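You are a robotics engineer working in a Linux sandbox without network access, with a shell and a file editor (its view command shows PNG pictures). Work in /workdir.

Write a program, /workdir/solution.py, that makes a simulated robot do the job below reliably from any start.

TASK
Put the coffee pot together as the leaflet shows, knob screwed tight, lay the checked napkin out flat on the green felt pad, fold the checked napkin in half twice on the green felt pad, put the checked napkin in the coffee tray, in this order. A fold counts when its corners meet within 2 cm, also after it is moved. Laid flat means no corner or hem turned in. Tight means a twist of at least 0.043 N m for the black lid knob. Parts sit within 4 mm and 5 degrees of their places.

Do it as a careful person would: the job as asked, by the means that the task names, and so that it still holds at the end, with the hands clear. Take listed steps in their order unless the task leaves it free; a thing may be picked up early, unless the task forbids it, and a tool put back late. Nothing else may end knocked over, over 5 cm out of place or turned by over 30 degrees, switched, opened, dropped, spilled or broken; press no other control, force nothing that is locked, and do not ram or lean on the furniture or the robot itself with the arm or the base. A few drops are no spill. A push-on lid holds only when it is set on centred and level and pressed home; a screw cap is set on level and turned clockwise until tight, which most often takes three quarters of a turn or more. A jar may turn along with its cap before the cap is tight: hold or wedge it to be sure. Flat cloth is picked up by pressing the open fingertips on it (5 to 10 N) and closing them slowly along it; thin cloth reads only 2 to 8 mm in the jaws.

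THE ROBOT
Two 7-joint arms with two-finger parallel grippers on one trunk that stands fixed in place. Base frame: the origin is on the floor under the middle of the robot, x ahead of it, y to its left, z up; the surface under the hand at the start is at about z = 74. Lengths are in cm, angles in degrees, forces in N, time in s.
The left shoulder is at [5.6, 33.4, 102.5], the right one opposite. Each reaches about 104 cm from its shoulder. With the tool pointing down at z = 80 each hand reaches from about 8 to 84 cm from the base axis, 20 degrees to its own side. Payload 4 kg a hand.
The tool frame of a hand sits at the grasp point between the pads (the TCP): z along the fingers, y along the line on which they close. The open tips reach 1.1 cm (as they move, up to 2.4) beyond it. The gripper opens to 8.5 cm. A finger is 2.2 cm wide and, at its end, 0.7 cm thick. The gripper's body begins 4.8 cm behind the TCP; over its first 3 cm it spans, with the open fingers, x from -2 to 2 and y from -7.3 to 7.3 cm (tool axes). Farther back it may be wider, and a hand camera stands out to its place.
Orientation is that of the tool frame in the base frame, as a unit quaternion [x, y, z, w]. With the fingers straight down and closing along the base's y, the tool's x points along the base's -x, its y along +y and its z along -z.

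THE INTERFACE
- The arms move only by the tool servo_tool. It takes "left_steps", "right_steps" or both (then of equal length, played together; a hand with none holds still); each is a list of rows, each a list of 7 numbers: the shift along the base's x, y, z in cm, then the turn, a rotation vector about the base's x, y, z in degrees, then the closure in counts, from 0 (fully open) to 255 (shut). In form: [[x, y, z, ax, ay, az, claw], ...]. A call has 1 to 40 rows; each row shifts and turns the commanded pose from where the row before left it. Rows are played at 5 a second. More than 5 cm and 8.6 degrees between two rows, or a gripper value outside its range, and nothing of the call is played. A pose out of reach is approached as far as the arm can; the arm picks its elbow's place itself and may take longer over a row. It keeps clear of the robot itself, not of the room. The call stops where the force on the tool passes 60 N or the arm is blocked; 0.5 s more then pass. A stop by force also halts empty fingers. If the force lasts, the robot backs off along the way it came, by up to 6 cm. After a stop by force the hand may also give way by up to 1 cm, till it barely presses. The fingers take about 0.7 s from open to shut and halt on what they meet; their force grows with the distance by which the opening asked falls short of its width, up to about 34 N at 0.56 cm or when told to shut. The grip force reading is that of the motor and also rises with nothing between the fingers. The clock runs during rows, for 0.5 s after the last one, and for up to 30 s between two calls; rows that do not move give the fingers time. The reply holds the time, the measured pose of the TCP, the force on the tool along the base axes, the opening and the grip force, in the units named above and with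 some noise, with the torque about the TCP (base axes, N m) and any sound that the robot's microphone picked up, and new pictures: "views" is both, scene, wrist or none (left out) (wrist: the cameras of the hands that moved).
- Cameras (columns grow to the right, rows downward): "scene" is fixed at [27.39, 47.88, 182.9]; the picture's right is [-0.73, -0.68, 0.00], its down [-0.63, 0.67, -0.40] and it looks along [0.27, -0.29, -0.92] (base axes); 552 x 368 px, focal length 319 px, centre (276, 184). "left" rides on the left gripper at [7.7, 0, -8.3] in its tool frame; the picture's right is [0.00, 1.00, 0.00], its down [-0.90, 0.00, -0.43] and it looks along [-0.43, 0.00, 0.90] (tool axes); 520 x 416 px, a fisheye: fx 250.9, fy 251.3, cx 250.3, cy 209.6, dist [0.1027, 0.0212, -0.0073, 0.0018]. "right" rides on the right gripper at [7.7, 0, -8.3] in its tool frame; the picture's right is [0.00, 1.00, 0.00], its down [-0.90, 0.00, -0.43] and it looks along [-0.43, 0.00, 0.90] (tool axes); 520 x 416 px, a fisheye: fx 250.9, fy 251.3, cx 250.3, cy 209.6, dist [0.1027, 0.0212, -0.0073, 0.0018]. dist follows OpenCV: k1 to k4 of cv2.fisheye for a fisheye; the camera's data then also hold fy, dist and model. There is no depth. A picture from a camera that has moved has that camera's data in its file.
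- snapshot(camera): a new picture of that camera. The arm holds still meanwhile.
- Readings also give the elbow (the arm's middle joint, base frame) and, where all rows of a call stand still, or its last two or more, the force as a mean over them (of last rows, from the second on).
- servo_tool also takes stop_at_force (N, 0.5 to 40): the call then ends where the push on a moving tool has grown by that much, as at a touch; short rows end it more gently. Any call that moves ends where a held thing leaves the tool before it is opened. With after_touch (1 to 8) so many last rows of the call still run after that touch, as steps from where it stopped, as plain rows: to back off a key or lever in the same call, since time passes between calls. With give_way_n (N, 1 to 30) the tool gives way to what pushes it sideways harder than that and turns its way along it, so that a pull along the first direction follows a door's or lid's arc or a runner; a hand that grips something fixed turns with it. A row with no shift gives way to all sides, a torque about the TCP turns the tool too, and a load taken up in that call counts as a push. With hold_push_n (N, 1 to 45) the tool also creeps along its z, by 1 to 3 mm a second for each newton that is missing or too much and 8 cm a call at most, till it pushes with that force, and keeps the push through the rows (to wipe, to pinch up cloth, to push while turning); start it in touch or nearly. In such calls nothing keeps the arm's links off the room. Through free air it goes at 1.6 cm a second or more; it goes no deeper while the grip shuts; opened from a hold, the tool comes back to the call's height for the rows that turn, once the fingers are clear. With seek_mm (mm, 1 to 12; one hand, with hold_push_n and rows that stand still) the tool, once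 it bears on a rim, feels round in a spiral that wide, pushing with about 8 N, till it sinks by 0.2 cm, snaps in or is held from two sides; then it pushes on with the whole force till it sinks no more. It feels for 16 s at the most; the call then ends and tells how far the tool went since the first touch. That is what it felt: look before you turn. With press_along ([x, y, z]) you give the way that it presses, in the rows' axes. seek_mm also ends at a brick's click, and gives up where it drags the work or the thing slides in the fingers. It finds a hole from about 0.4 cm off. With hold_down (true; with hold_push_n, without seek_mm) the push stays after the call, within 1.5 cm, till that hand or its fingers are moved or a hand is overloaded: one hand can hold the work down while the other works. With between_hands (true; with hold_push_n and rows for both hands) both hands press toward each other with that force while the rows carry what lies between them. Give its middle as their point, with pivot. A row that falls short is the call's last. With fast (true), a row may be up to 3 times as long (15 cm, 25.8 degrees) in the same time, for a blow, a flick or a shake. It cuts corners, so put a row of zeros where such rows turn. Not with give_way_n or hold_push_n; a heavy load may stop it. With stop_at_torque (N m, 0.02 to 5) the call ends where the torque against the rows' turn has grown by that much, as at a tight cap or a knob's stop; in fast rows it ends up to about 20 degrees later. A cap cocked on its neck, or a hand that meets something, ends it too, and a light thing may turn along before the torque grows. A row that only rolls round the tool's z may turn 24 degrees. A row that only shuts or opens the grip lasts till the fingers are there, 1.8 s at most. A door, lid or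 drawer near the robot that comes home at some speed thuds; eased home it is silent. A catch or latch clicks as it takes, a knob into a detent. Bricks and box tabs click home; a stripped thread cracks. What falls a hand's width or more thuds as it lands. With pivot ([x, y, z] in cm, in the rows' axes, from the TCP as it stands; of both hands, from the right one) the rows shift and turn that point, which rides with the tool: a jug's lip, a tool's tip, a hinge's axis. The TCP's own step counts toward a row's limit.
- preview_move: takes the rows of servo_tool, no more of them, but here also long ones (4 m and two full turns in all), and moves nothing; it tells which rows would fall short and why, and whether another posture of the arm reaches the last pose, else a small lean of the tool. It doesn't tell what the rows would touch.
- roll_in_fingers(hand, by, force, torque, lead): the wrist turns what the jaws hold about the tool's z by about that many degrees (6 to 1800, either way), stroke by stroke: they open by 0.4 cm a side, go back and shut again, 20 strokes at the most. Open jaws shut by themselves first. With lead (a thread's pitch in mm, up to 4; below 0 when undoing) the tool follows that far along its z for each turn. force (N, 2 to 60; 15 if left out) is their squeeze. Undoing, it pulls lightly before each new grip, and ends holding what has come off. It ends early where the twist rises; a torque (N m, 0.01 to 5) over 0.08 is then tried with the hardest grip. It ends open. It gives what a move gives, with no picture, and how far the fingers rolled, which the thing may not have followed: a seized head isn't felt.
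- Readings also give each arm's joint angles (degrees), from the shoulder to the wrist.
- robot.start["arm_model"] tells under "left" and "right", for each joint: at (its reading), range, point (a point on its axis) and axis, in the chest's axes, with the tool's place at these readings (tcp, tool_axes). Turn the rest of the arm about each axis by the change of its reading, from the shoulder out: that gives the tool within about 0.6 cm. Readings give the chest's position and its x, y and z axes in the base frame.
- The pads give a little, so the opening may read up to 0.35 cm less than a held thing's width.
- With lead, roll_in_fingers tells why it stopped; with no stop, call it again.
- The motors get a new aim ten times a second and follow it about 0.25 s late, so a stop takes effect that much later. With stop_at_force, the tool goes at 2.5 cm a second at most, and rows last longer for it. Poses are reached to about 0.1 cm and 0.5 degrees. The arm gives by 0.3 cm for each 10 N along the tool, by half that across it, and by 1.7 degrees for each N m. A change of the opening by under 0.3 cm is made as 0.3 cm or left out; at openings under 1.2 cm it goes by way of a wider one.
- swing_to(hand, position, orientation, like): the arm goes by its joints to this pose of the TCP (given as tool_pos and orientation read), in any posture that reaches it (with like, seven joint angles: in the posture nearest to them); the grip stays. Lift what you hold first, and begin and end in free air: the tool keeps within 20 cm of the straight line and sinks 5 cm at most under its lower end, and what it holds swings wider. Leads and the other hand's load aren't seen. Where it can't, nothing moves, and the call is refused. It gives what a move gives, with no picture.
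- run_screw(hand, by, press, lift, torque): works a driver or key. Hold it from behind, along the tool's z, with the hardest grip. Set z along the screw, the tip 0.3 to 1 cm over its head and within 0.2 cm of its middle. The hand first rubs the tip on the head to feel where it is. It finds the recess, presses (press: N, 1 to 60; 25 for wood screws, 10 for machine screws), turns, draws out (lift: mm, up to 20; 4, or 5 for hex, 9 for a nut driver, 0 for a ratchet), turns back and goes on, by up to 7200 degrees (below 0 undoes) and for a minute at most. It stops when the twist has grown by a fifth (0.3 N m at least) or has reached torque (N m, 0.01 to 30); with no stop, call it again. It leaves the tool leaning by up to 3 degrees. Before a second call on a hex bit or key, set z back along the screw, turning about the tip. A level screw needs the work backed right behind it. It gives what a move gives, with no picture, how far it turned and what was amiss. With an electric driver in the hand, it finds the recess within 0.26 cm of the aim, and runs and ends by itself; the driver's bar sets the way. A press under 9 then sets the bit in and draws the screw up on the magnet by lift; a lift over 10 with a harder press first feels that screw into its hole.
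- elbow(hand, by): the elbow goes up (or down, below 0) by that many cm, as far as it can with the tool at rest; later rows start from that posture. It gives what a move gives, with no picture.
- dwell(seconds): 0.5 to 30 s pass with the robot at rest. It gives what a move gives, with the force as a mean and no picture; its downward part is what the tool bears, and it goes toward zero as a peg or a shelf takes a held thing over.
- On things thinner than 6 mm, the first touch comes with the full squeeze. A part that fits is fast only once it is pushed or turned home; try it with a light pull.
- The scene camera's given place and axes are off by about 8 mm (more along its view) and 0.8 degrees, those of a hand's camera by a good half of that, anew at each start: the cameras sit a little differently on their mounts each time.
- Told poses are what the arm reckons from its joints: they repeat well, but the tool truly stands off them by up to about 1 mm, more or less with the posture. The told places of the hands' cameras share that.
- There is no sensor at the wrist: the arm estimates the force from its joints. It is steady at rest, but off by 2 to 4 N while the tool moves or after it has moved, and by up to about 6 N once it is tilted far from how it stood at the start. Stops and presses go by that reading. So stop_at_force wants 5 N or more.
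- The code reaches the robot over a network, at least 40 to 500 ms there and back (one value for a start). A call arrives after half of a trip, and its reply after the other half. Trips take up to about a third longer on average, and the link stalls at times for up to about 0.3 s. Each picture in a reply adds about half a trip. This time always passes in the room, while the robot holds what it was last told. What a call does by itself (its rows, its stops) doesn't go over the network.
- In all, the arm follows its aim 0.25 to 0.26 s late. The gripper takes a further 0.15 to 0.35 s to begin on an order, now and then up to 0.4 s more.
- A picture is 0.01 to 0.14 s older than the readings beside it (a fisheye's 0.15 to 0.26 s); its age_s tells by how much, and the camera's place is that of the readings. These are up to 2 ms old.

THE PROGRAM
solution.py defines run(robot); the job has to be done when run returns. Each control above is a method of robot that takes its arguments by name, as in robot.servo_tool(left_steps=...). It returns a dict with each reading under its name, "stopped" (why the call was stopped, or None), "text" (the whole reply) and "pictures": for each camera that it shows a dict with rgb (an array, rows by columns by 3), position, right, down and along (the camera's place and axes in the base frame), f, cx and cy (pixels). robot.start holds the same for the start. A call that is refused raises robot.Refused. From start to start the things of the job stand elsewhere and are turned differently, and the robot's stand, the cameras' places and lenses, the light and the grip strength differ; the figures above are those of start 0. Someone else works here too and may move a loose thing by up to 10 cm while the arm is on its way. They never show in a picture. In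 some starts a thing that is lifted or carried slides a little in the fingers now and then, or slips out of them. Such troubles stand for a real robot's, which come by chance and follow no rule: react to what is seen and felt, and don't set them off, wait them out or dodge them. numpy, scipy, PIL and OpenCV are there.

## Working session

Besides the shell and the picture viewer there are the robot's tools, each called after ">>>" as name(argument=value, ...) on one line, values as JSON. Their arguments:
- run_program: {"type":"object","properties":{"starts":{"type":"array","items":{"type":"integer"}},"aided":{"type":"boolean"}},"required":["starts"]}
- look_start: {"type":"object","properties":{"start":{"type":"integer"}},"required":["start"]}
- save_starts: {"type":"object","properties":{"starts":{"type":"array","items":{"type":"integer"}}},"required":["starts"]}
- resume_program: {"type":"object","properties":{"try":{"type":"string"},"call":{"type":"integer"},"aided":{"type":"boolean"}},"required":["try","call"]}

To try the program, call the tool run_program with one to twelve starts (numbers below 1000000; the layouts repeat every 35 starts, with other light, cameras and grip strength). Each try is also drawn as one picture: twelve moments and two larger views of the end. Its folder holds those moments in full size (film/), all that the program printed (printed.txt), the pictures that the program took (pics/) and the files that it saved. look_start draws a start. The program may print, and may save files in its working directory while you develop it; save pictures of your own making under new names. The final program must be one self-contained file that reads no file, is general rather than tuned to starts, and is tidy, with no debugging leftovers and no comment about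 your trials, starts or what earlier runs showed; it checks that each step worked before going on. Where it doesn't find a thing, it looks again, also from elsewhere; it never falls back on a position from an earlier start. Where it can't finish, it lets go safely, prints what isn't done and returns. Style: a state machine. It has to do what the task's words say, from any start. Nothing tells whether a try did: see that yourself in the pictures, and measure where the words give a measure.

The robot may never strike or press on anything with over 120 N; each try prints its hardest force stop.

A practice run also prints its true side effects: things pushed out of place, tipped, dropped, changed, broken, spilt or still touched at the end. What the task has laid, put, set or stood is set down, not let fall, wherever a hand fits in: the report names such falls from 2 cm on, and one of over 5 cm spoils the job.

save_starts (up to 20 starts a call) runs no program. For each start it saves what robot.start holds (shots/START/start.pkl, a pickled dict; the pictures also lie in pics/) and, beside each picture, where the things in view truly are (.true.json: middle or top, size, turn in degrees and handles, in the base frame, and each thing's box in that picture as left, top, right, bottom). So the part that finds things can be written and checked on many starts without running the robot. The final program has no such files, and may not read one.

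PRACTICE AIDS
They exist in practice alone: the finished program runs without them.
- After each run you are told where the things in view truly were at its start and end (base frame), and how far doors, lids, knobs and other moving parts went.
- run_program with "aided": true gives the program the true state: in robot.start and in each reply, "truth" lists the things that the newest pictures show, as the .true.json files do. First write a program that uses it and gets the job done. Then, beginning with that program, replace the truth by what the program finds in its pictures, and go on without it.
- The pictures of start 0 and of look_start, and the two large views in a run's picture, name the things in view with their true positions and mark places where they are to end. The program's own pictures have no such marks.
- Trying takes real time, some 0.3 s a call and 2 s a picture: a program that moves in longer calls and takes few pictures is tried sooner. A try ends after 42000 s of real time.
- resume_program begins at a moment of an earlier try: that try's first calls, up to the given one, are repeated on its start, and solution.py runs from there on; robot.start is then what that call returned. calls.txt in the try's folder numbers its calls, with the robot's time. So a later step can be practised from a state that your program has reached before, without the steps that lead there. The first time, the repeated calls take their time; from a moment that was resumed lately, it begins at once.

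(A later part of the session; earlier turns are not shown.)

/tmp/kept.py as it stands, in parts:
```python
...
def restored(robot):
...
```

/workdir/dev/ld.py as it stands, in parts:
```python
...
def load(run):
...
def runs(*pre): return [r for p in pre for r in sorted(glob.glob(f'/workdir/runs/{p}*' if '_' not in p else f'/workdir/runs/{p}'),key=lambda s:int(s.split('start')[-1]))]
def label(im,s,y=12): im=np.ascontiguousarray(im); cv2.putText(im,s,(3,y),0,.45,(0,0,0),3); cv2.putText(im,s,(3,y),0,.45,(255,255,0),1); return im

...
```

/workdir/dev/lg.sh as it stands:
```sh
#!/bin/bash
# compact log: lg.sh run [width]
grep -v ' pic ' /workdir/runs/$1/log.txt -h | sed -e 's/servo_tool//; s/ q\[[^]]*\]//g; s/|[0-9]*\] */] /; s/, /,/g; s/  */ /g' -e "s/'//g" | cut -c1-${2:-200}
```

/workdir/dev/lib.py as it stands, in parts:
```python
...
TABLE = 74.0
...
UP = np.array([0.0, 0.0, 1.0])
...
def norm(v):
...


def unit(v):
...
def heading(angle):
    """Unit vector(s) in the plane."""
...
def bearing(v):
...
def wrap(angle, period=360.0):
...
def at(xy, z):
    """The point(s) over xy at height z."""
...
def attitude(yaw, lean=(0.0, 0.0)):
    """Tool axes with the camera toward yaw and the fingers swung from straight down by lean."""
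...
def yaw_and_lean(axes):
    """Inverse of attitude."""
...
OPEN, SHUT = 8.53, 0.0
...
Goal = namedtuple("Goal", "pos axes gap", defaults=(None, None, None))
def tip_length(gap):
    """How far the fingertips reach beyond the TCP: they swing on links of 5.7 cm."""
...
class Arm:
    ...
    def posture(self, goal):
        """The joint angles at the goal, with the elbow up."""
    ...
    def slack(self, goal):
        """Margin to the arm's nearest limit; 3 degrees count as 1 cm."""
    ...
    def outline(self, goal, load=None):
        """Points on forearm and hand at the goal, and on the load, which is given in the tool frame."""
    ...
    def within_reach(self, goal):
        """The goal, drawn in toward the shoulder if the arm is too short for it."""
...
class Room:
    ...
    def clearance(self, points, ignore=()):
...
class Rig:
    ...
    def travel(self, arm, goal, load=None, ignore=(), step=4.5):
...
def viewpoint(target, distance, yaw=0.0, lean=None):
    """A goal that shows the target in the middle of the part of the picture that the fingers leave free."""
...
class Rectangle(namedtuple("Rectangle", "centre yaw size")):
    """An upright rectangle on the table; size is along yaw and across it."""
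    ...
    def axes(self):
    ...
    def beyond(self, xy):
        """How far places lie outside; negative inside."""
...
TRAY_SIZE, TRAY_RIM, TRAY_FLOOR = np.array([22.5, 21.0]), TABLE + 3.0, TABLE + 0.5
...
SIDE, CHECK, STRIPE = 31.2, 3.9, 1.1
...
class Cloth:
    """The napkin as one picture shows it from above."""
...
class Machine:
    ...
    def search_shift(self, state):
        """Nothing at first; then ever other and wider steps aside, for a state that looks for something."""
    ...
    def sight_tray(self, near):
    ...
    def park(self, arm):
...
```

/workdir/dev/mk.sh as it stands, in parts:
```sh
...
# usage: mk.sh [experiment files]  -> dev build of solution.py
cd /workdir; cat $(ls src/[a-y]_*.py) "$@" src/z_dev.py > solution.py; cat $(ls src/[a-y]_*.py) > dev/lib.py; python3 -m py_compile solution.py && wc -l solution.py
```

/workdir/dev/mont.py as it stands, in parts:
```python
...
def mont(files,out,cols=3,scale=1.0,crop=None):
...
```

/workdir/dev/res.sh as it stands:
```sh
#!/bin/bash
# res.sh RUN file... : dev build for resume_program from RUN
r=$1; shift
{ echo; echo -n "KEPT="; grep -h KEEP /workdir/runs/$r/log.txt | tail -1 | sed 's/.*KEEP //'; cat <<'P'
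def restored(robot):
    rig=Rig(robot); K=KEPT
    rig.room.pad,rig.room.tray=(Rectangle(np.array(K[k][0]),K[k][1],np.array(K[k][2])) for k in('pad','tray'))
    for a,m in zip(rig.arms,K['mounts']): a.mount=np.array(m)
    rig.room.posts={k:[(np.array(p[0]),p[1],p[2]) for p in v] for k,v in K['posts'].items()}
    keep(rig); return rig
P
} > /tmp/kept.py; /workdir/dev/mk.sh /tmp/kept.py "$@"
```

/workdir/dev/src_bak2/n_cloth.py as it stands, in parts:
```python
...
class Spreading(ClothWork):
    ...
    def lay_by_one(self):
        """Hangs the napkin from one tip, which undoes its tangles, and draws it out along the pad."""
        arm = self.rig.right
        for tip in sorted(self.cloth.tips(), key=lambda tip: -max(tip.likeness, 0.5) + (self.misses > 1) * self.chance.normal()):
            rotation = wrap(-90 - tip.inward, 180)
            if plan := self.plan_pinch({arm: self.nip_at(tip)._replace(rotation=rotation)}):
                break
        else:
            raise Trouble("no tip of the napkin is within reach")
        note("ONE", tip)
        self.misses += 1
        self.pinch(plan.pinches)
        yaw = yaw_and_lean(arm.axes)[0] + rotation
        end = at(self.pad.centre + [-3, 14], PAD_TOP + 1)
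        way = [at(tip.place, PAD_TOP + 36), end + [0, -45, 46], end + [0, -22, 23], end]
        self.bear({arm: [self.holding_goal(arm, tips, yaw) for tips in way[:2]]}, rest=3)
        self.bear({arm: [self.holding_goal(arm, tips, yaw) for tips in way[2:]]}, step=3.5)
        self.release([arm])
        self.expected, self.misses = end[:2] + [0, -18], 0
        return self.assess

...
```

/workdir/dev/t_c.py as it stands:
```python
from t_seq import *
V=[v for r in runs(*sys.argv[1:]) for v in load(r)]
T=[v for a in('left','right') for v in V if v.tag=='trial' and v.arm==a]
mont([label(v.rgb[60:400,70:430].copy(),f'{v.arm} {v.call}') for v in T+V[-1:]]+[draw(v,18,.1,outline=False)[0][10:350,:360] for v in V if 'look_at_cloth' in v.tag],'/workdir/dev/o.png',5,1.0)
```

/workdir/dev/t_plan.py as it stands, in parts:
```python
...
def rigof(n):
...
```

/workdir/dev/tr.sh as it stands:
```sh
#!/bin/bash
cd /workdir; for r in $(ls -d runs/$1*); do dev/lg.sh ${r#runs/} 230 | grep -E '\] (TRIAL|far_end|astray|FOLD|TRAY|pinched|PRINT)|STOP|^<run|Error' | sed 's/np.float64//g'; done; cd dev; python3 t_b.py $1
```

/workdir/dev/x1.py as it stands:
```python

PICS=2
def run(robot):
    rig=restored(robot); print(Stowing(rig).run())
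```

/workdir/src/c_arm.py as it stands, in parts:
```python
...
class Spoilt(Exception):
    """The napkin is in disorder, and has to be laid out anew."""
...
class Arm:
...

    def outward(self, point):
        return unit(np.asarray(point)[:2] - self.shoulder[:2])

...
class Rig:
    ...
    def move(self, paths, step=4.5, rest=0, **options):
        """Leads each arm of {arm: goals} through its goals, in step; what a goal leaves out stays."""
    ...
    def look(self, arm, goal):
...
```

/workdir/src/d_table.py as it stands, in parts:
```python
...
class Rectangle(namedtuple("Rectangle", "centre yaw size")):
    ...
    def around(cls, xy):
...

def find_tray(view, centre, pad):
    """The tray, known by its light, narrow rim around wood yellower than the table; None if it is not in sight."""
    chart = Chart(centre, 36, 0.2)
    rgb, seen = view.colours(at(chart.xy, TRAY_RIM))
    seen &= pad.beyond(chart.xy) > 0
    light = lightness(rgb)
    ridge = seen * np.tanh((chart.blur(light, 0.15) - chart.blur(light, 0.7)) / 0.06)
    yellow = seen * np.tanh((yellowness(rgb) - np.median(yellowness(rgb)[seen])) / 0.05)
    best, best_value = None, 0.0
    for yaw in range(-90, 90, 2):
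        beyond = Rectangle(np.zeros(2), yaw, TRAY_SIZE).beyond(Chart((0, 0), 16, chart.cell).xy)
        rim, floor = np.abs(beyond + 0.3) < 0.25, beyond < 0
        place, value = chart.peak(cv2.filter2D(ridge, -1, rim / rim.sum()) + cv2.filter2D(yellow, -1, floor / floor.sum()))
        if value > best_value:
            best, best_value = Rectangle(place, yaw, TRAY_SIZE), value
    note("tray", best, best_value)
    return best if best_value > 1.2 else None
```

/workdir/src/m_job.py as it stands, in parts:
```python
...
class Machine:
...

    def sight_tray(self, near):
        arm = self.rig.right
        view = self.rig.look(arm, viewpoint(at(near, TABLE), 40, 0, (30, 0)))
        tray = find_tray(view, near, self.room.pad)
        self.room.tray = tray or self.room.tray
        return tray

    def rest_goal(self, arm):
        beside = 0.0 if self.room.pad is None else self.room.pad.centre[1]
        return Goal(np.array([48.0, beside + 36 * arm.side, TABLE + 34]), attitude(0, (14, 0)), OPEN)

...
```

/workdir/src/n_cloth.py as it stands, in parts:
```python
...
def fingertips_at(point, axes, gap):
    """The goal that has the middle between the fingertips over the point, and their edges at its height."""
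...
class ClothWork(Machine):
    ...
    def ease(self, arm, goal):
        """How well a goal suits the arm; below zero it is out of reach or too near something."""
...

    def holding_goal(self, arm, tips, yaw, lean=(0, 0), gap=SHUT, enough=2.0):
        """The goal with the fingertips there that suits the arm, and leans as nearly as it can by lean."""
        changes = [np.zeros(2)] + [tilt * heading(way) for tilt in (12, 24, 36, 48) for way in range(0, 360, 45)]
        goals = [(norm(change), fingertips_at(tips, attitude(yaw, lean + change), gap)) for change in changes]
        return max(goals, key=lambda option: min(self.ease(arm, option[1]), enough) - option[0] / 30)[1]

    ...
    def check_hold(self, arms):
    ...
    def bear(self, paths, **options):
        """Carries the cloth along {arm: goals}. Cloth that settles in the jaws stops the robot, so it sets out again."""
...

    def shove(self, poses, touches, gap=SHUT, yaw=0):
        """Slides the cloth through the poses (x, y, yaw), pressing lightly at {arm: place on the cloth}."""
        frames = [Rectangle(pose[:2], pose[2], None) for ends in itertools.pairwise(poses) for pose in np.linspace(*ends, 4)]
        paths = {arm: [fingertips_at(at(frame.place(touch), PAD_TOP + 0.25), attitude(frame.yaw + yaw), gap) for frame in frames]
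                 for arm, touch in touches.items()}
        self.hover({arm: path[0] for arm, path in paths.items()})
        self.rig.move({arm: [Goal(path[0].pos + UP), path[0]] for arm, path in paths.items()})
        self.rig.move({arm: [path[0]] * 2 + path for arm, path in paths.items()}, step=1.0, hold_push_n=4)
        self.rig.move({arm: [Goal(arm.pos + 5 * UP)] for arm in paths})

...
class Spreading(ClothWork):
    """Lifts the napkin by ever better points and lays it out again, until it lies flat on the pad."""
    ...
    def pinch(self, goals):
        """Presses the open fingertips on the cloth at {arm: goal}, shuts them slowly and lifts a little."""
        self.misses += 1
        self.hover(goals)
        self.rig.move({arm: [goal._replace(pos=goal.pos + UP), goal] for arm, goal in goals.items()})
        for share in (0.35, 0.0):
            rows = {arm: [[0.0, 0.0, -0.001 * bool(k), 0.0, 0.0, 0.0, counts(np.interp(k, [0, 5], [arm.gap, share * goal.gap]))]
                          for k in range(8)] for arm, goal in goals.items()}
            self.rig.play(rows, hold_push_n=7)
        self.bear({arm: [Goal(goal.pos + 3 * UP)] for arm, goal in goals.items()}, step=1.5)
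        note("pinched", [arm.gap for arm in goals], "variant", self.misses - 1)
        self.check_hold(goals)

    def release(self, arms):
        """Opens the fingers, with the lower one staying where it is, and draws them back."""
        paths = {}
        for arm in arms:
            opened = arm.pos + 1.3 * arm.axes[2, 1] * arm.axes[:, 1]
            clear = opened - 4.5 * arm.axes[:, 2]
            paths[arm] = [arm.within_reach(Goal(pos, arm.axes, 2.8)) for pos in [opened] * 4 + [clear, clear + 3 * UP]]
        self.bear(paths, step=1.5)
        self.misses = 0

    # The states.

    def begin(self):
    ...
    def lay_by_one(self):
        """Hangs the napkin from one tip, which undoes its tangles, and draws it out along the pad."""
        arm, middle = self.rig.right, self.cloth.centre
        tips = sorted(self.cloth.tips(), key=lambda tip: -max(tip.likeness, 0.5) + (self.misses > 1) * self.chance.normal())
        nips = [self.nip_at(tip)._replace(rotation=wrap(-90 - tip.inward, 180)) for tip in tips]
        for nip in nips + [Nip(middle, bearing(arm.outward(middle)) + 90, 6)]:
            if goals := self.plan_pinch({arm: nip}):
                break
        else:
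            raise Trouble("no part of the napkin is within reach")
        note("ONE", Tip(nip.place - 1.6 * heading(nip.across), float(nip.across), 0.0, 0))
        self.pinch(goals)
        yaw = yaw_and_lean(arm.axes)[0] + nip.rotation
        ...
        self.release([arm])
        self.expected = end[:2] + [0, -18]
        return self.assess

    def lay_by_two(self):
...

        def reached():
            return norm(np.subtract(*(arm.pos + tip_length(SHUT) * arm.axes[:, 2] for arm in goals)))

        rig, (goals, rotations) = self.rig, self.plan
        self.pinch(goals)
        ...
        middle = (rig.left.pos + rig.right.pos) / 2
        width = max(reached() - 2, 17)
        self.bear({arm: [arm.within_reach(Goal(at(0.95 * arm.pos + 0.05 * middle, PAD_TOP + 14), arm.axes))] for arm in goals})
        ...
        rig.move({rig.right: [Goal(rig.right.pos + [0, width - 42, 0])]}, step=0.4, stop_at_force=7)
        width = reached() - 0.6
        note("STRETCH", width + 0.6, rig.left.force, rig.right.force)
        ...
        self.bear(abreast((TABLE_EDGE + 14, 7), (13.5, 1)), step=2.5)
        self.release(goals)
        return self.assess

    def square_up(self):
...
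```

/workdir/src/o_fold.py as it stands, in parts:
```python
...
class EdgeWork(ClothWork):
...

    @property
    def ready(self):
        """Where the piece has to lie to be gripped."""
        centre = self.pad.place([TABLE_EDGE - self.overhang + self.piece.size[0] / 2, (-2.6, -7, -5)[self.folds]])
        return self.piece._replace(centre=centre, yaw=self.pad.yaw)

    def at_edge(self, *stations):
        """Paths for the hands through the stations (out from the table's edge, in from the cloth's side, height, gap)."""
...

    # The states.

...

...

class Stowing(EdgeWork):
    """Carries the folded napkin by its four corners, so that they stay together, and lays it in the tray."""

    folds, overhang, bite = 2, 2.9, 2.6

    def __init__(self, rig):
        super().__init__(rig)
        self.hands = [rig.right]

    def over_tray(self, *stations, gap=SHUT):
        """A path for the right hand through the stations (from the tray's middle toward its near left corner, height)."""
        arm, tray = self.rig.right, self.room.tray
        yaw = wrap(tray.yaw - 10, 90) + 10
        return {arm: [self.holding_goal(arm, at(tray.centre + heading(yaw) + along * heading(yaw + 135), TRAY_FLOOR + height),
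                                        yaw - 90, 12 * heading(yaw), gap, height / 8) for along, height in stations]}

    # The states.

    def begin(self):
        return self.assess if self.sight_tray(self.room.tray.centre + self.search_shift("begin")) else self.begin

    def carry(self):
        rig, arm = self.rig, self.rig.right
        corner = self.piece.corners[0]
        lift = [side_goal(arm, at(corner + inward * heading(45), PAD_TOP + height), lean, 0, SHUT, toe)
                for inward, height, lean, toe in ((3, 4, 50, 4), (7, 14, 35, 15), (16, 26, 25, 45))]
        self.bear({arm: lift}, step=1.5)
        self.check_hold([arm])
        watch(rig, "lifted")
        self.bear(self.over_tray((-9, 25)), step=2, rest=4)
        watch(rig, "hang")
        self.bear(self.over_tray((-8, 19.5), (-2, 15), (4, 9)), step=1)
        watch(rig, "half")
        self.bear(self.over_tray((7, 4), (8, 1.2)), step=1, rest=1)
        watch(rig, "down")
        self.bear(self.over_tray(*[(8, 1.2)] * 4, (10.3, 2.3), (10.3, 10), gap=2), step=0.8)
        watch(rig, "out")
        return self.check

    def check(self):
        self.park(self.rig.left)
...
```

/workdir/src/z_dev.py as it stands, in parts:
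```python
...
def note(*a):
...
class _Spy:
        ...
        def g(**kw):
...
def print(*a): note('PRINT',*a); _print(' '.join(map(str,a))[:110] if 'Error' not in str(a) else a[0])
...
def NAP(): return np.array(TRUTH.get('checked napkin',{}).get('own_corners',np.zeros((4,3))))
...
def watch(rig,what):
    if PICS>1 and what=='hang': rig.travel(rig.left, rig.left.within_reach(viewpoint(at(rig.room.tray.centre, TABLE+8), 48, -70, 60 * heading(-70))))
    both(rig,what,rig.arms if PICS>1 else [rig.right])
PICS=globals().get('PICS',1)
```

View /workdir/dev/o.png

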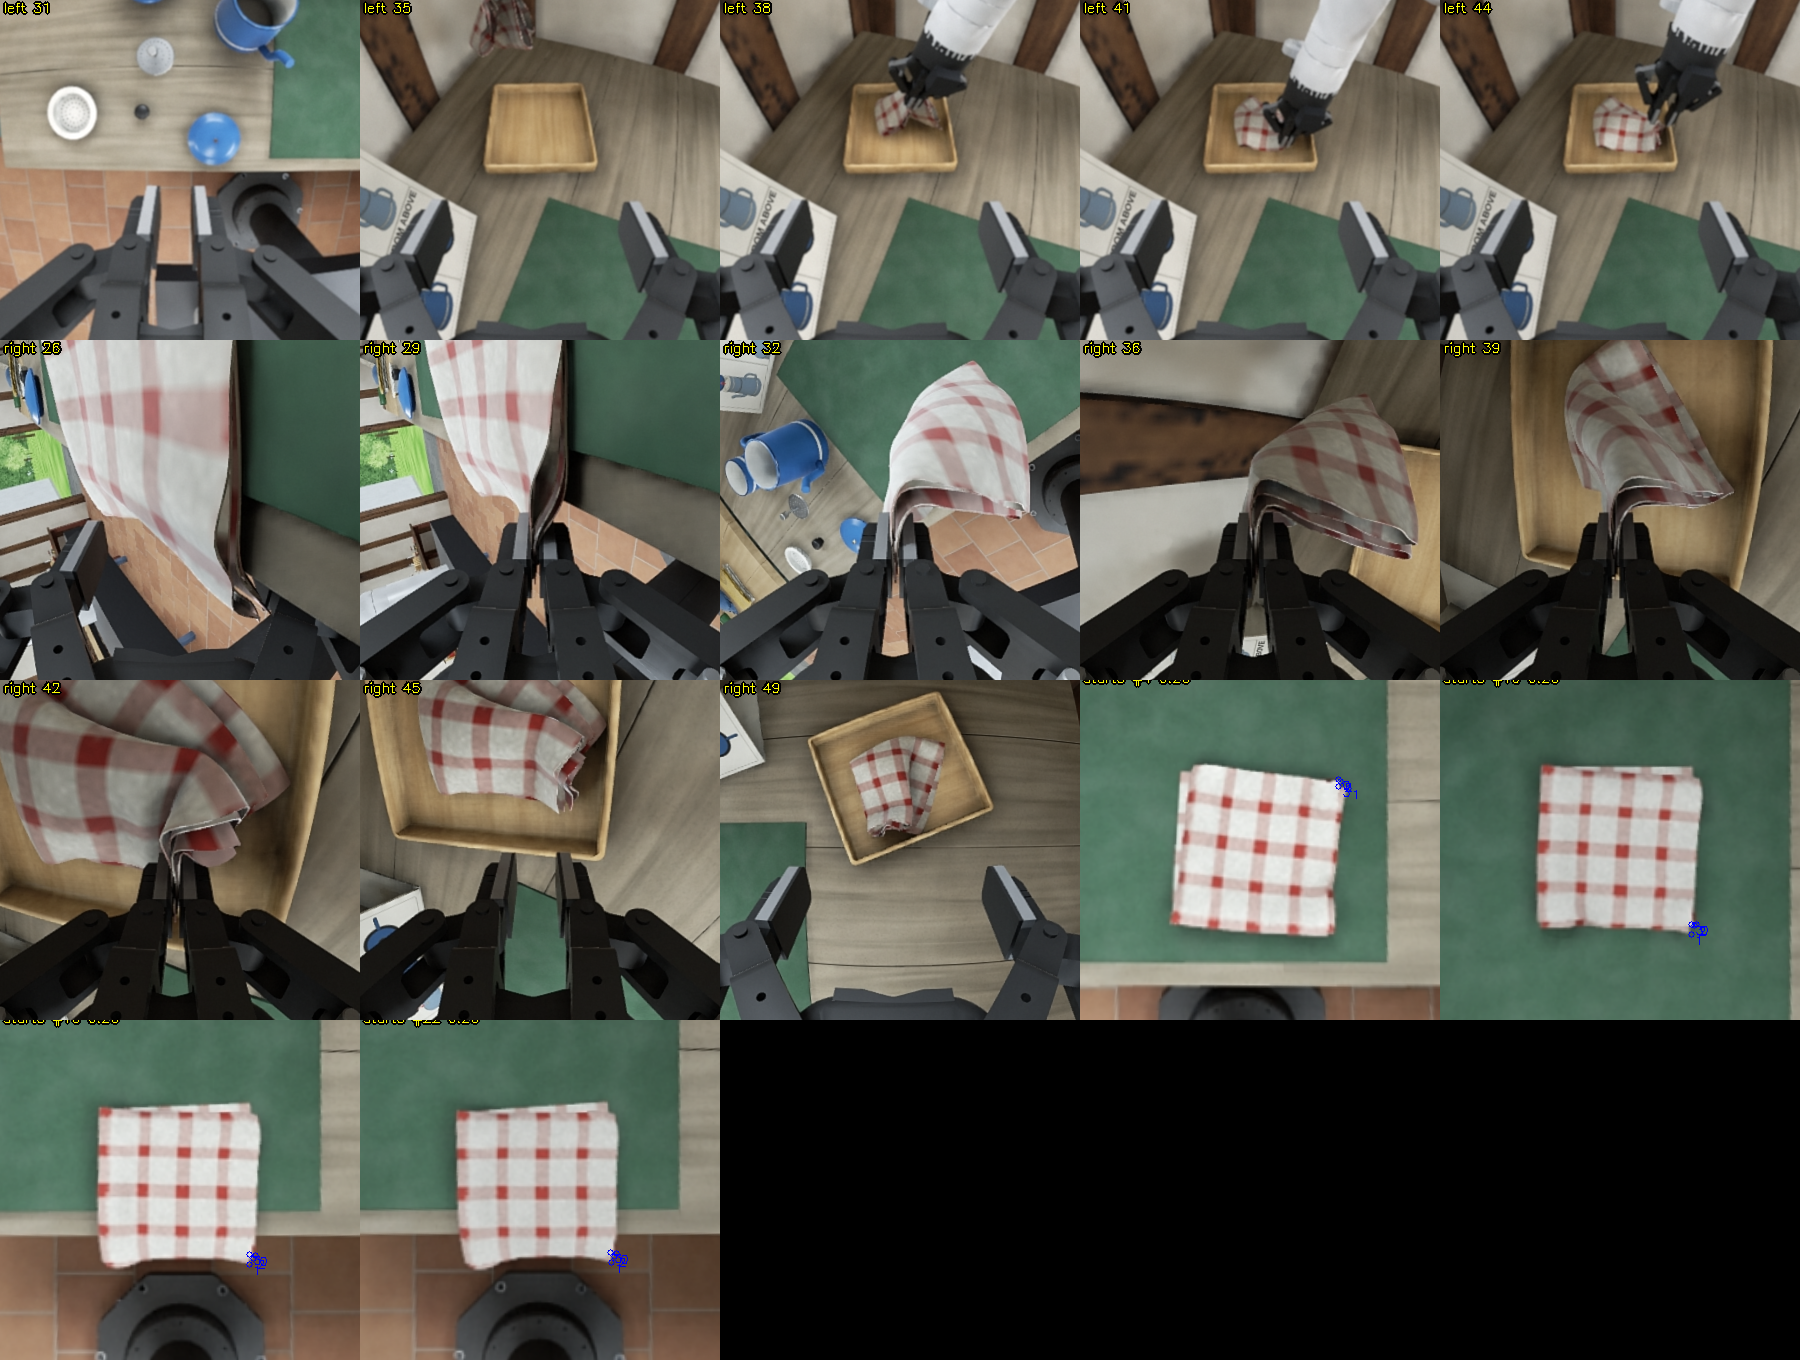

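```bash
cd /workdir; cp src/o_fold.py dev/o_fold_hang.py; cat > /tmp/e.py <<'E'
import sys; sys.path.insert(0,'/workdir/dev'); from ed import *
cut('o_fold.py','class Stowing(',None,'''class Stowing(EdgeWork):
    """Holds the napkin's four corners together and tows it by them: over the table, over the rim and into the tray."""

    folds, overhang, bite = 2, 2.8, 2.1

    def __init__(self, rig):
        super().__init__(rig)
        self.arm = rig.right
        self.hands = [self.arm]

    def tow_path(self):
        """Goals along a curve that ends on a diagonal of the tray; the hand turns as the trailing napkin does."""
        tray, start, tail = self.room.tray, (self.arm.pos + tip_length(SHUT) * self.arm.axes[:, 2])[:2], self.piece.centre
        onward = heading(wrap(tray.yaw + 45 + 42, 90) - 42)
        controls = np.array([start, start + 14 * heading(-35), tray.centre - 28 * onward, tray.centre + 9 * onward])
        path = []
        for share in np.linspace(0, 1, 21)[1:]:
            place = np.array([1, 3, 3, 1]) * share ** np.arange(4) * (1 - share) ** np.arange(3, -1, -1) @ controls
            tail = place - 10 * unit(place - tail)
            yaw = bearing(place - tail) + 135
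            lean = np.interp(norm(place - start), [0, 14], [55, 10]) * heading(yaw + 110)
            height = np.interp(tray.beyond(place), [4, 12], [5.0, 2.5])
            path.append(self.holding_goal(self.arm, at(place, TABLE + height), yaw, lean))
        return path + [fingertips_at(at(place, TRAY_FLOOR + 1), path[-1].axes, SHUT)], onward

    # The states.

    def begin(self):
        return self.assess if self.sight_tray(self.room.tray.centre + self.search_shift("begin")) else self.begin

    def carry(self):
        rig, arm = self.rig, self.arm
        path, onward = self.tow_path()
        self.bear({arm: path[:5]}, step=1.5)
        watch(rig, "turn")
        self.bear({arm: path[5:12]}, step=1.5)
        watch(rig, "hang")
        self.bear({arm: path[12:-1]}, step=1.5)
        watch(rig, "towed")
        self.bear({arm: path[-1:]}, step=1)
        watch(rig, "down")
        self.release([arm], 1.0 * onward)
        return self.check

    def check(self):
        self.park(self.rig.left)
        self.sight_tray(self.room.tray.centre)
        c = NAP(); note("TRAY", norm(c[:, None] - c).max(), c)
''')
cut('n_cloth.py','    def release(self','    # The states.','')
sub('n_cloth.py','    def shove(self','''    def release(self, arms, onward=(0, 0)):
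        """Opens the fingers, with the lower one staying where it is, sweeps them onward and draws them back."""
        paths = {}
        for arm in arms:
            opened = arm.pos + 1.3 * arm.axes[2, 1] * arm.axes[:, 1]
            swept = opened + at(onward, 0)
            clear = swept - 4.5 * arm.axes[:, 2]
            paths[arm] = [arm.within_reach(Goal(pos, arm.axes, 2.8)) for pos in [opened] * 3 + [swept, clear, clear + 3 * UP]]
        self.bear(paths, step=1.5)

    def shove(self''','''        self.expected = end[:2] + [0, -18]
''','''        self.expected, self.misses = end[:2] + [0, -18], 0
''','''        self.release(goals)
''','''        self.release(goals)
        self.misses = 0
''')
sub('z_dev.py','''    if PICS>1 and what=='hang':''','''    if PICS>1 and what=='turn': rig.travel(rig.left, viewpoint(at(rig.right.pos, TABLE), 45, -90, 50 * heading(-90)))
    if PICS>1 and what=='hang':''')
E
python3 /tmp/e.py; dev/res.sh 060_start5 dev/x1.py; cd dev; cat > t_p7.py <<'E'
from t_plan import *
for n in range(20):
    rig=rigof(n); M=Stowing(rig); p=rig.room.pad.centre; a=rig.right; t=rig.room.tray
    M.piece=Rectangle(p,0,np.array([15.6,15.6])); M.piece=M.ready; g=M.at_edge((1.9,2.1,.1,0))[a][0]; a.pos,a.axes=g.pos,g.axes
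    P,o=M.tow_path()
    print(n,t.centre,round(bearing(o)),'slack',min(round(a.slack(g)) for g in P),'clear',min(round(rig.room.clearance(a.outline(g)),1) for g in P),'q7',[round(a.posture(g)[6]) for g in P[::4]],*[np.r_[yaw_and_lean(g.axes)].round().astype(int) for g in P[::4]])
E
python3 t_p7.py | sed 's/np.float64//g'
```

```text
1916 solution.py
0 [ 84.9 -15.4] -67 slack 2 clear 1.6 q7 [44, 35, 71, 82, 77, 69] [  8 -23  42] [ 63 -17   2] [104  -8  -6] [114   5  -7] [101  15  -5] [83 26 -2]
1 [ 83.2 -15.6] -41 slack 1 clear 2.0 q7 [45, 32, 60, 81, 80, 81] [  8 -23  43] [ 55 -21   6] [92 -9 -4] [108  -8  -6] [107  16  -6] [100  27  -5]
2 [ 82.4 -24.2] -20 slack 2 clear 2.0 q7 [41, 35, 55, 77, 93, 96] [  8 -23  43] [ 48 -21   9] [ 76 -10  -1] [95 -9 -4] [107   4  -6] [112  29  -7]
3 [ 77.7 -37. ] -68 slack 1 clear 2.0 q7 [52, 47, 74, 88, 88, 88] [  8 -23  43] [ 58 -19   4] [93 -9 -4] [102  -8  -5] [91  3 -4] [78 14 -1]
4 [ 80.2 -31.1] -9 slack 2 clear 2.0 q7 [53, 45, 65, 88, 104, 106] [  8 -23  43] [ 49 -21   8] [ 78 -10  -1] [99 -9 -5] [114   5  -7] [121  30  -8]
5 [ 89.7 -28.6] -23 slack 2 clear 1.9 q7 [44, 41, 67, 90, 98, 97] [  8 -23  43] [ 54 -20   6] [ 86 -10  -3] [103  -8  -5] [110  16  -6] [112  41  -7]
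6 [ 82.  -27.7] -14 slack 1 clear 2.0 q7 [51, 41, 62, 85, 101, 102] [  8 -23  43] [ 51 -20   7] [ 81 -10  -2] [100  -9  -5] [112   5  -7] [118  29  -7]
7 [ 75.4 -18.1] -42 slack 2 clear 2.0 q7 [45, 31, 50, 71, 79, 83] [  8 -23  43] [ 49 -23   9] [ 81 -10  -2] [97 -9 -5] [100   3  -5] [96 15 -4]
8 [ 87.5 -28.6] -73 slack 1 clear 1.2 q7 [53, 54, 92, 101, 93, 84] [  8 -23  42] [ 67 -16   1] [114  -7  -7] [124   6  -8] [106  16  -6] [82 26 -2]
9 [ 76.8 -27.1] -47 slack 2 clear 2.0 q7 [51, 40, 62, 81, 87, 90] [  8 -23  43] [ 51 -22   8] [ 85 -10  -3] [101  -9  -5] [100   3  -5] [94 15 -4]
10 [ 82.4 -24. ] -27 slack 1 clear 2.0 q7 [41, 35, 55, 77, 91, 93] [  8 -23  43] [ 49 -22   9] [ 78 -10  -1] [96 -9 -4] [105   4  -6] [107  28  -6]
11 [ 88.7 -34.3] -12 slack 3 clear 2.0 q7 [53, 51, 78, 100, 109, 107] [  8 -23  42] [ 55 -19   5] [90 -9 -3] [109  -8  -6] [118  17  -7] [121  42  -8]
12 [ 85.5 -26. ] -48 slack 2 clear 2.0 q7 [51, 42, 72, 91, 89, 90] [  8 -23  43] [ 58 -19   4] [97 -9 -5] [111  -8  -7] [105  16  -6] [95 27 -4]
13 [ 74.3 -21.2] -48 slack 2 clear 2.0 q7 [45, 31, 51, 70, 77, 81] [  8 -23  43] [ 50 -22   8] [ 80 -10  -2] [95 -9 -4] [95  3 -4] [91 15 -4]
14 [ 78.9 -39.7] -54 slack 2 clear 2.0 q7 [54, 50, 75, 92, 96, 98] [  8 -23  43] [ 55 -21   6] [90 -9 -3] [102  -8  -5] [98  3 -5] [88 15 -3]
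15 [ 89.  -19.6] -54 slack 2 clear 1.9 q7 [50, 43, 79, 92, 115, 73] [  8 -23  43] [ 62 -18   2] [107  -8  -6] [121   6  -8] [110  18  19] [94 39 -4]
16 [ 84.9 -28.4] -50 slack 1 clear 2.0 q7 [50, 42, 72, 90, 88, 90] [  8 -23  43] [ 58 -19   4] [96 -9 -4] [108  -8  -6] [103  16  -5] [93 27 -4]
17 [ 74.8 -31.8] -39 slack 2 clear 2.0 q7 [51, 40, 58, 77, 91, 96] [  8 -23  43] [ 49 -22   9] [ 77 -10  -1] [93 -9 -4] [97 -9 -5] [97 15 -5]
18 [ 83.  -19.7] -70 slack 1 clear 1.6 q7 [44, 35, 69, 79, 74, 69] [  8 -23  42] [ 62 -17   2] [101  -9  -5] [109   4  -6] [96 15 -4] [79 26 -2]
19 [ 83.3 -21.7] -17 slack 2 clear 2.0 q7 [48, 36, 60, 83, 90, 98] [  8 -23  43] [ 52 -20   7] [ 84 -10  -2] [103  -8  -5] [113  17  -7] [116  29  -7]
```

>>> resume_program(try="060_start5", call=148, aided=true)

```text
start 5: the program ran to its end; ended at 472 s after 48 calls; force stops 0; side effects: none; picture: runs/062_start5/film.png
truly, at the start (base frame, cm): blue enamel pot middle [67.5, 29.8, 80.0], turned 24.0 degrees; filter chamber middle [75.0, 46.5, 78.0], turned 94.0 degrees; coffee tamper middle [61.5, 45.4, 76.7], turned 124.0 degrees; water sieve middle [51.8, 60.1, 74.9], turned -166.0 degrees; enamel lid middle [47.2, 35.0, 75.5], turned -18.0 degrees; black lid knob middle [51.9, 47.5, 75.1], turned -37.0 degrees; checked napkin middle [56.9, -21.4, 75.5], its own corners [[49.5, -11.1, 74.5], [47.5, -18.6, 75.4], [66.1, -27.6, 74.1], [58.1, -14.6, 75.8]], 24% lying open; green felt pad top [63.0, 5.3, 74.4], turned -90.0 degrees; coffee tray top [89.7, -28.6, 74.5], turned -68.0 degrees
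truly, at the end (base frame, cm): blue enamel pot middle [67.5, 29.8, 80.0], turned 24.0 degrees; filter chamber middle [75.0, 46.5, 78.0], turned 94.0 degrees; coffee tamper middle [61.5, 45.4, 76.7], turned 124.0 degrees; water sieve middle [51.8, 60.1, 74.9], turned -166.0 degrees; enamel lid middle [47.2, 35.0, 75.5], turned -18.0 degrees; black lid knob middle [51.9, 47.5, 75.1], turned -37.0 degrees; checked napkin middle [94.2, -28.2, 75.0], its own corners [[102.4, -31.7, 77.5], [102.6, -32.6, 77.1], [102.0, -32.0, 77.3], [102.4, -31.8, 77.2]], 25% lying open; green felt pad top [63.0, 5.3, 74.4], turned -90.0 degrees; coffee tray top [90.9, -28.5, 74.5], turned -71.0 degrees; coffee tray middle [90.9, -28.5, 75.5], turned -71.0 degrees
True
```

```bash
cd /workdir; cat > dev/l2.sh <<'E'
#!/bin/bash
cd /workdir; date; r=$(ls runs | tail -1); dev/lg.sh $r 230 | grep -E '\] (TRIAL|far_end|astray|TRAY|tray|pinched|PRINT)|STOP|Error'; grep -o 'E-[0-9]*' runs/$r/log.txt | sort | tail -1; cd dev; python3 t_c.py ${r%%_*}
E
chmod +x dev/l2.sh; sed -i "s/ for v in V if 'look_at_cloth' in v.tag\]/ for v in V if 'look_at_cloth' in v.tag][-1:]/" dev/t_c.py; dev/l2.sh
```

```text
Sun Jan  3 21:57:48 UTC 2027
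[378] tray Rectangle(centre=array([ 89.68030355,-28.52829044]),yaw=-68,size=array([22.5,21. ])) 1.85
[397] astray [15.94 3.32] Rectangle(centre=array([61.83652963, 3.38402204]),yaw=-1.5759497917274814,size=array([15.92863975,15.65481021]))
[410] astray [0.76 0.37] Rectangle(centre=array([46.5178961 , 0.46571972]),yaw=-1.373232232076333,size=array([15.6 ,15.61023484]))
[420] astray [0.14 0.14] Rectangle(centre=array([46.03067498, 0.20169279]),yaw=0.40952000374389286,size=array([15.6 ,15.60050899]))
[431] TRIAL in [1.6,7.0] [[39.1 -8. 73. ] [38.1 -7.6 72.9] [38.8 -7.9 73.2] [39.1 -7.4 72.8]]
[436] TRIAL shut [1.6,0.36] [[38.6 -7.4 75.6] [37.6 -7.1 75.6] [38.1 -7.3 75.8] [38.5 -7. 75.3]]
[444] TRIAL turn [8.52,0.32] [[ 49. -11.4 78.9] [ 48.2 -12.3 78.7] [ 48.5 -11.8 78.9] [ 48.8 -11.4 78.4]]
[451] TRIAL hang [8.52,0.32] [[ 66.1 -18.8 80.2] [ 66.2 -19.9 80. ] [ 66.1 -19.4 80.2] [ 66. -18.7 79.8]]
[458] TRIAL towed [8.52,0.32] [[ 96.5 -31.9 81.5] [ 96.9 -33. 81.6] [ 96.6 -32.5 81.5] [ 96.7 -31.8 81.2]]
[460] TRIAL down [8.52,0.32] [[ 96.5 -31.8 78. ] [ 97. -32.9 78.1] [ 96.7 -32.5 78. ] [ 96.8 -31.7 77.7]]
[472] tray Rectangle(centre=array([ 90.88030355,-28.32829044]),yaw=-70,size=array([22.5,21. ])) 1.05
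[472] TRAY 1.00 [[102.4 -31.7 77.5] [102.6 -32.6 77.1] [102. -32. 77.3] [102.4 -31.8 77.2]]
[472] PRINT True
E-37
```

View /workdir/dev/o.png

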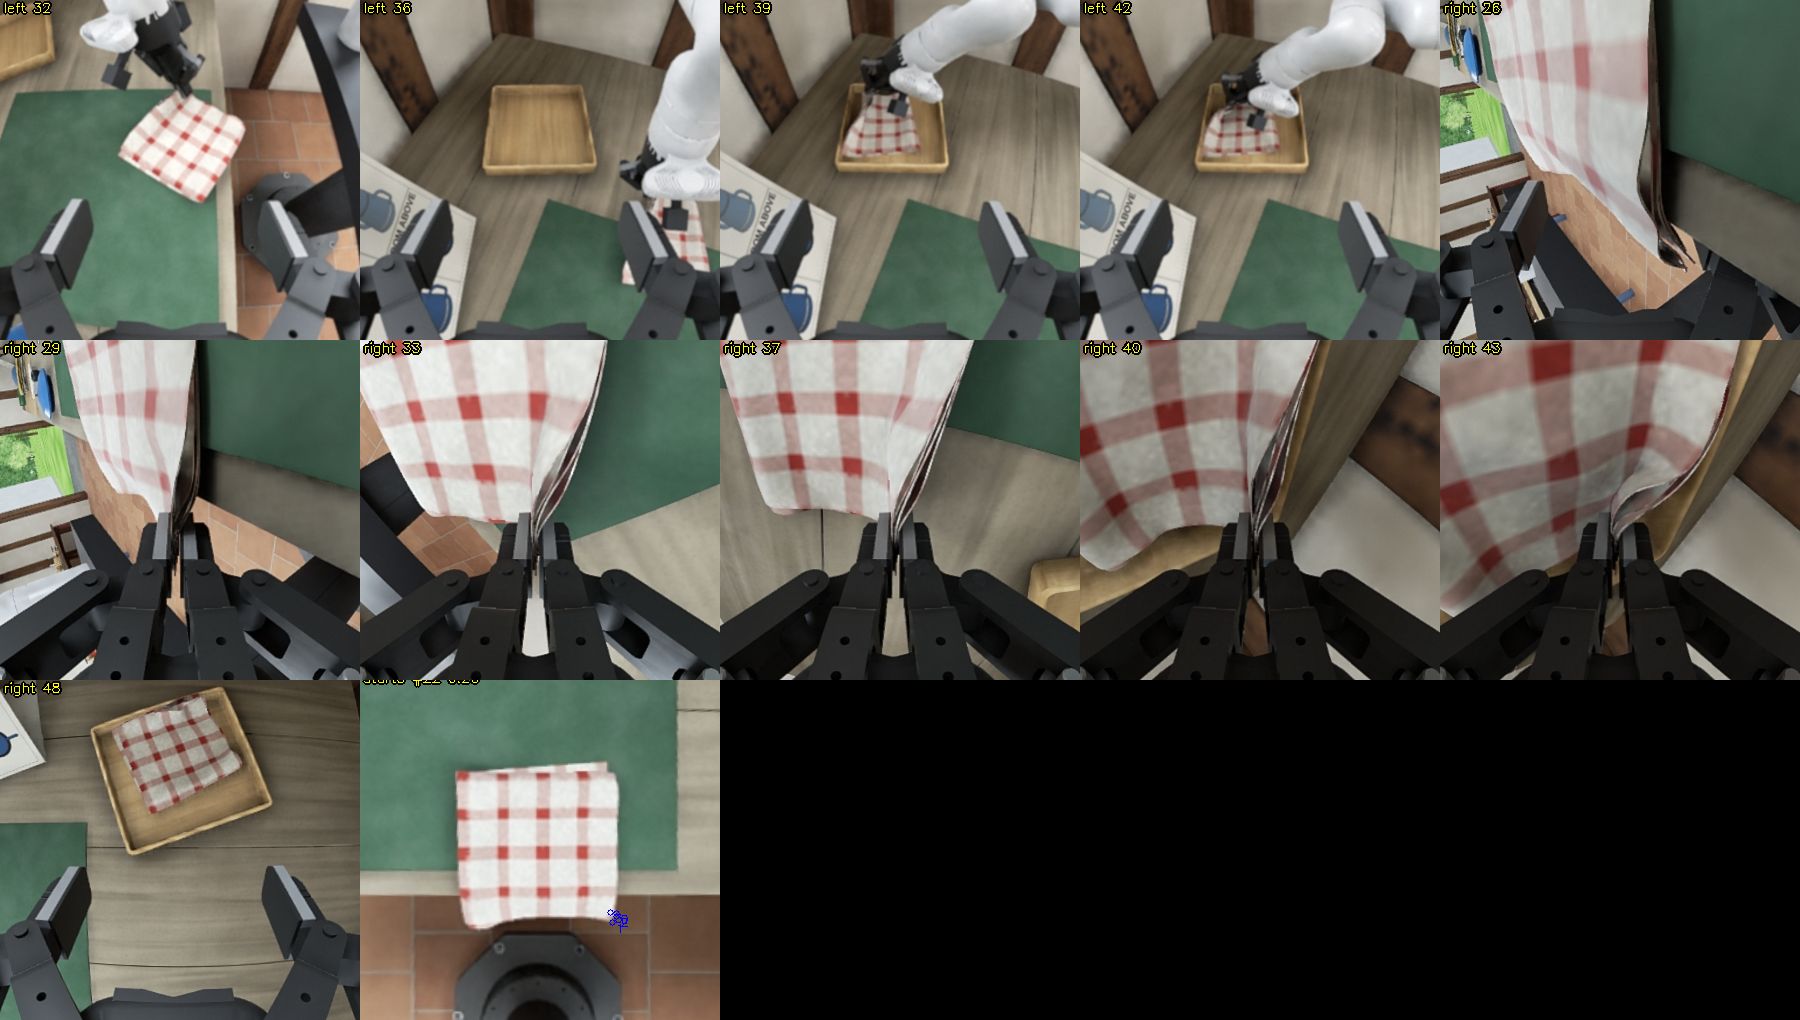

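```bash
cd /workdir; cat > /tmp/e.py <<'E'
import sys; sys.path.insert(0,'/workdir/dev'); from ed import *
cut('o_fold.py','    def tow_path(self',None,'''    def tow_path(self, onward):
        """Goals along a curve that ends in the tray, heading onward; the hand turns as the trailing napkin does."""
        tray, start, tail = self.room.tray, self.arm.fingertips[:2], self.piece.centre
        controls = np.array([start, start + 14 * heading(-35), tray.centre - 28 * onward, tray.centre + 6.5 * onward])
        path = []
        for share in np.linspace(0, 1, 21)[1:]:
            place = np.array([1, 3, 3, 1]) * share ** np.arange(4) * (1 - share) ** np.arange(3, -1, -1) @ controls
            tail = place - 10 * unit(place - tail)
            yaw = bearing(place - tail) + 135
            lean = np.interp(norm(place - start), [0, 14], [55, 10]) * heading(yaw + 110)
            height = np.interp(tray.beyond(place), [4, 12], [5.0, 2.5])
            path.append(self.holding_goal(self.arm, at(place, TABLE + height), yaw, lean))
        return path

    # The states.

    def begin(self):
        return self.assess if self.sight_tray(self.room.tray.centre + self.search_shift("begin")) else self.begin

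    def carry(self):
        arm, onward = self.arm, heading(wrap(self.room.tray.yaw + 45 + 42, 90) - 42)
        self.bear({arm: self.tow_path(onward)}, step=1.5, rest=2)
        self.check_hold([arm])
        watch(self.rig, "towed")
        self.rig.move({arm: [fingertips_at(at(arm.fingertips, TRAY_FLOOR + 1.2), arm.axes, SHUT)]}, step=0.5, stop_at_force=8)
        sweep = [(0, 0.3)] * 4 + [(1.5, 1), (2.5, 3.5), (0, 9)]
        self.bear({arm: [arm.within_reach(Goal(arm.pos + at(ahead * onward, up), arm.axes, 2.0)) for ahead, up in sweep]}, step=0.8)
        return self.check

    def check(self):
        view = self.view_tray(self.room.tray.centre)
        self.room.tray = tray = find_tray(view, self.room.tray.centre, self.pad, least=0.9) or self.room.tray
        cloth = Cloth(view, tray.centre, self.room)
        c = NAP(); note("TRAY", norm(c[:, None] - c).max(), c, cloth.area, tray.beyond(cloth.outline).max(), (cloth.centre - tray.centre) @ tray.axes.T, Rectangle.around(cloth.outline))
        if tray.beyond(cloth.centre) > -6.5 or not 0.6 < cloth.area / (SIDE / 2) ** 2 < 1.35:
            raise Spoilt("the napkin does not lie folded in the tray")
''')
cut('n_cloth.py','    def release(self','    def shove(','')
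sub('n_cloth.py','''        self.check_hold(goals)

    # The states.
''','''        self.check_hold(goals)

    def release(self, arms):
        """Opens the fingers, with the lower one staying where it is, and draws them back."""
        paths = {}
        for arm in arms:
            opened = arm.pos + 1.3 * arm.axes[2, 1] * arm.axes[:, 1]
            clear = opened - 4.5 * arm.axes[:, 2]
            paths[arm] = [arm.within_reach(Goal(pos, arm.axes, 2.8)) for pos in [opened] * 4 + [clear, clear + 3 * UP]]
        self.bear(paths, step=1.5)
        self.misses = 0

    # The states.
''','''        self.expected, self.misses = end[:2] + [0, -18], 0
''','''        self.expected = end[:2] + [0, -18]
''','''        self.release(goals)
        self.misses = 0
''','''        self.release(goals)
''','''        def reached():
            return norm(np.subtract(*(arm.pos + tip_length(SHUT) * arm.axes[:, 2] for arm in goals)))

''','','max(reached() - 2, 17)','max(norm(rig.left.fingertips - rig.right.fingertips) - 2, 17)','reached() - 0.6','norm(rig.left.fingertips - rig.right.fingertips) - 0.6',
'lean=(0, 0), gap=SHUT, enough=2.0):','lean=(0, 0)):','min(self.ease(arm, option[1]), enough)','self.ease(arm, option[1])','attitude(yaw, lean + change), gap)','attitude(yaw, lean + change), SHUT)')
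sub('c_arm.py','''    def outward(self''','''    @property
    def fingertips(self):
        return self.pos + tip_length(self.gap) * self.axes[:, 2]

    def outward(self''')
cut('m_job.py','    def sight_tray(','    def rest_goal','''    def view_tray(self, near):
        return self.rig.look(self.rig.right, viewpoint(at(near, TABLE), 40, 0, (30, 0)))

    def sight_tray(self, near):
        tray = find_tray(self.view_tray(near), near, self.room.pad)
        self.room.tray = tray or self.room.tray
        return tray

''')
sub('d_table.py','def find_tray(view, centre, pad):','def find_tray(view, centre, pad, least=1.2):','best_value > 1.2','best_value > least')
E
python3 /tmp/e.py; cat > dev/x1.py <<'E'

PICS=1
def run(robot):
    rig=restored(robot); print(Stowing(rig).run()); Spreading.patience=3; Spreading(rig).run()
E
dev/res.sh 060_start5 dev/x1.py
```

```text
1915 solution.py
```

>>> resume_program(try="060_start5", call=148, aided=true)

```text
start 5: the program ran to its end; ended at 560 s after 82 calls; force stops 0; side effects: none; picture: runs/063_start5/film.png
truly, at the start (base frame, cm): blue enamel pot middle [67.5, 29.8, 80.0], turned 24.0 degrees; filter chamber middle [75.0, 46.5, 78.0], turned 94.0 degrees; coffee tamper middle [61.5, 45.4, 76.7], turned 124.0 degrees; water sieve middle [51.8, 60.1, 74.9], turned -166.0 degrees; enamel lid middle [47.2, 35.0, 75.5], turned -18.0 degrees; black lid knob middle [51.9, 47.5, 75.1], turned -37.0 degrees; checked napkin middle [56.9, -21.4, 75.5], its own corners [[49.5, -11.1, 74.5], [47.5, -18.6, 75.4], [66.1, -27.6, 74.1], [58.1, -14.6, 75.8]], 24% lying open; green felt pad top [63.0, 5.3, 74.4], turned -90.0 degrees; coffee tray top [89.7, -28.6, 74.5], turned -68.0 degrees
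truly, at the end (base frame, cm): blue enamel pot middle [67.5, 29.8, 80.0], turned 24.0 degrees; filter chamber middle [75.0, 46.5, 78.0], turned 94.0 degrees; coffee tamper middle [61.5, 45.4, 76.7], turned 124.0 degrees; water sieve middle [51.8, 60.1, 74.9], turned -166.0 degrees; enamel lid middle [47.2, 35.0, 75.5], turned -18.0 degrees; black lid knob middle [51.9, 47.5, 75.1], turned -37.0 degrees; checked napkin middle [60.0, 3.1, 75.5], its own corners [[60.2, -6.9, 77.4], [56.4, -8.0, 74.5], [67.9, -3.3, 74.5], [58.7, 22.4, 76.7]], 40% lying open; green felt pad top [63.0, 5.3, 74.4], turned -90.0 degrees; coffee tray top [91.0, -28.5, 74.5], turned -71.0 degrees; leaflet middle [96.4, 16.8, 87.3], turned -74.0 degrees
True
assess: the napkin is not in sight
```

```bash
cd /workdir; dev/l2.sh; dev/lg.sh 063_start5 200 | grep -E 'CLOTH|ONE|PAIR'; cd dev; cat > t_all.py <<'E'
from t_seq import *
V=[v for r in runs(sys.argv[1]) for v in load(r)][int(sys.argv[2]):int(sys.argv[3])]
mont([label(v.rgb.copy(),f'{v.arm} {v.call} {v.tag[:30]}') for v in V],'/workdir/dev/o.png',4,.85)
E
python3 t_all.py 063 7 19
```

```text
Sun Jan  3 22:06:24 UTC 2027
[378] tray Rectangle(centre=array([ 89.68030355,-28.52829044]),yaw=-68,size=array([22.5,21. ])) 1.84
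[398] astray [16.19 3.43] Rectangle(centre=array([61.9117489 , 3.33542246]),yaw=-2.6708963119755254,size=array([15.89730373,15.69598961]))
[410] astray [0.52 0.2 ] Rectangle(centre=array([46.35625443, 0.37418595]),yaw=-0.7961386649134852,size=array([15.6 ,15.5772245]))
[420] astray [0.11 0.13] Rectangle(centre=array([46.05306062, 0.41179217]),yaw=0.04505038620311552,size=array([15.6 ,15.62530972]))
[432] TRIAL in [1.6,7.0] [[39.1 -7.8 73.1] [38.1 -7.3 72.9] [38.8 -7.6 73.2] [39.1 -7.2 72.9]]
[438] TRIAL shut [1.6,0.36] [[38.7 -7.2 75.6] [37.6 -6.8 75.5] [38.2 -7. 75.7] [38.7 -6.8 75.3]]
[451] TRIAL towed [1.6,0.32] [[ 94.1 -30.9 81.4] [ 94.6 -32.1 81.4] [ 94.3 -31.6 81.4] [ 94.3 -30.8 81.2]]
[462] tray Rectangle(centre=array([ 90.88030355,-28.52829044]),yaw=-70,size=array([22.5,21. ])) 1.12
[462] TRAY 1.61 [[101.5 -30.1 75.2] [100.6 -31.4 75.4] [100.2 -31. 75.5] [101.5 -30.2 75.1]] 258.68 -1.21 [-1.15 1.01] Rectangle(centre=array([ 91.7035141 ,-27.15898514]),yaw=27.645999908447266,size=array([16.37522125,16.8561058 ]
[462] PRINT True
[475] PRINT assess: the napkin is not in sight
[507] pinched [0.28] variant 0
[541] pinched [0.24] variant 0
E-7
[493] CLOTH area 253.80 open 0.27 [13.55 15.7 15.61 15.57] [0.27 0.1 0.32 0.58] 0.86 [[101.5,-30.1,75.2],[100.6,-31.4,75.4],[100.2,-31.0,75.5],[101.5,-30.2,75.1]]
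[493] ONE Tip(place=array([ 91.43892999,-28.68658764]),inward=93.96134548300329,likeness=0.0,stripes=0)
[524] CLOTH area 274.07 open 0.26 [21.92 20.35 17.71 23.43] [ 3.27 10.88 1.16 0.61] 9.59 [[68.3,17.0,76.3],[67.4,13.9,75.3],[68.3,16.8,77.1],[49.3,3.0,75.3]]
[524] ONE Tip(place=array([48.03804945, 3.09188663]),inward=51.907976202434284,likeness=0.0,stripes=0)
```

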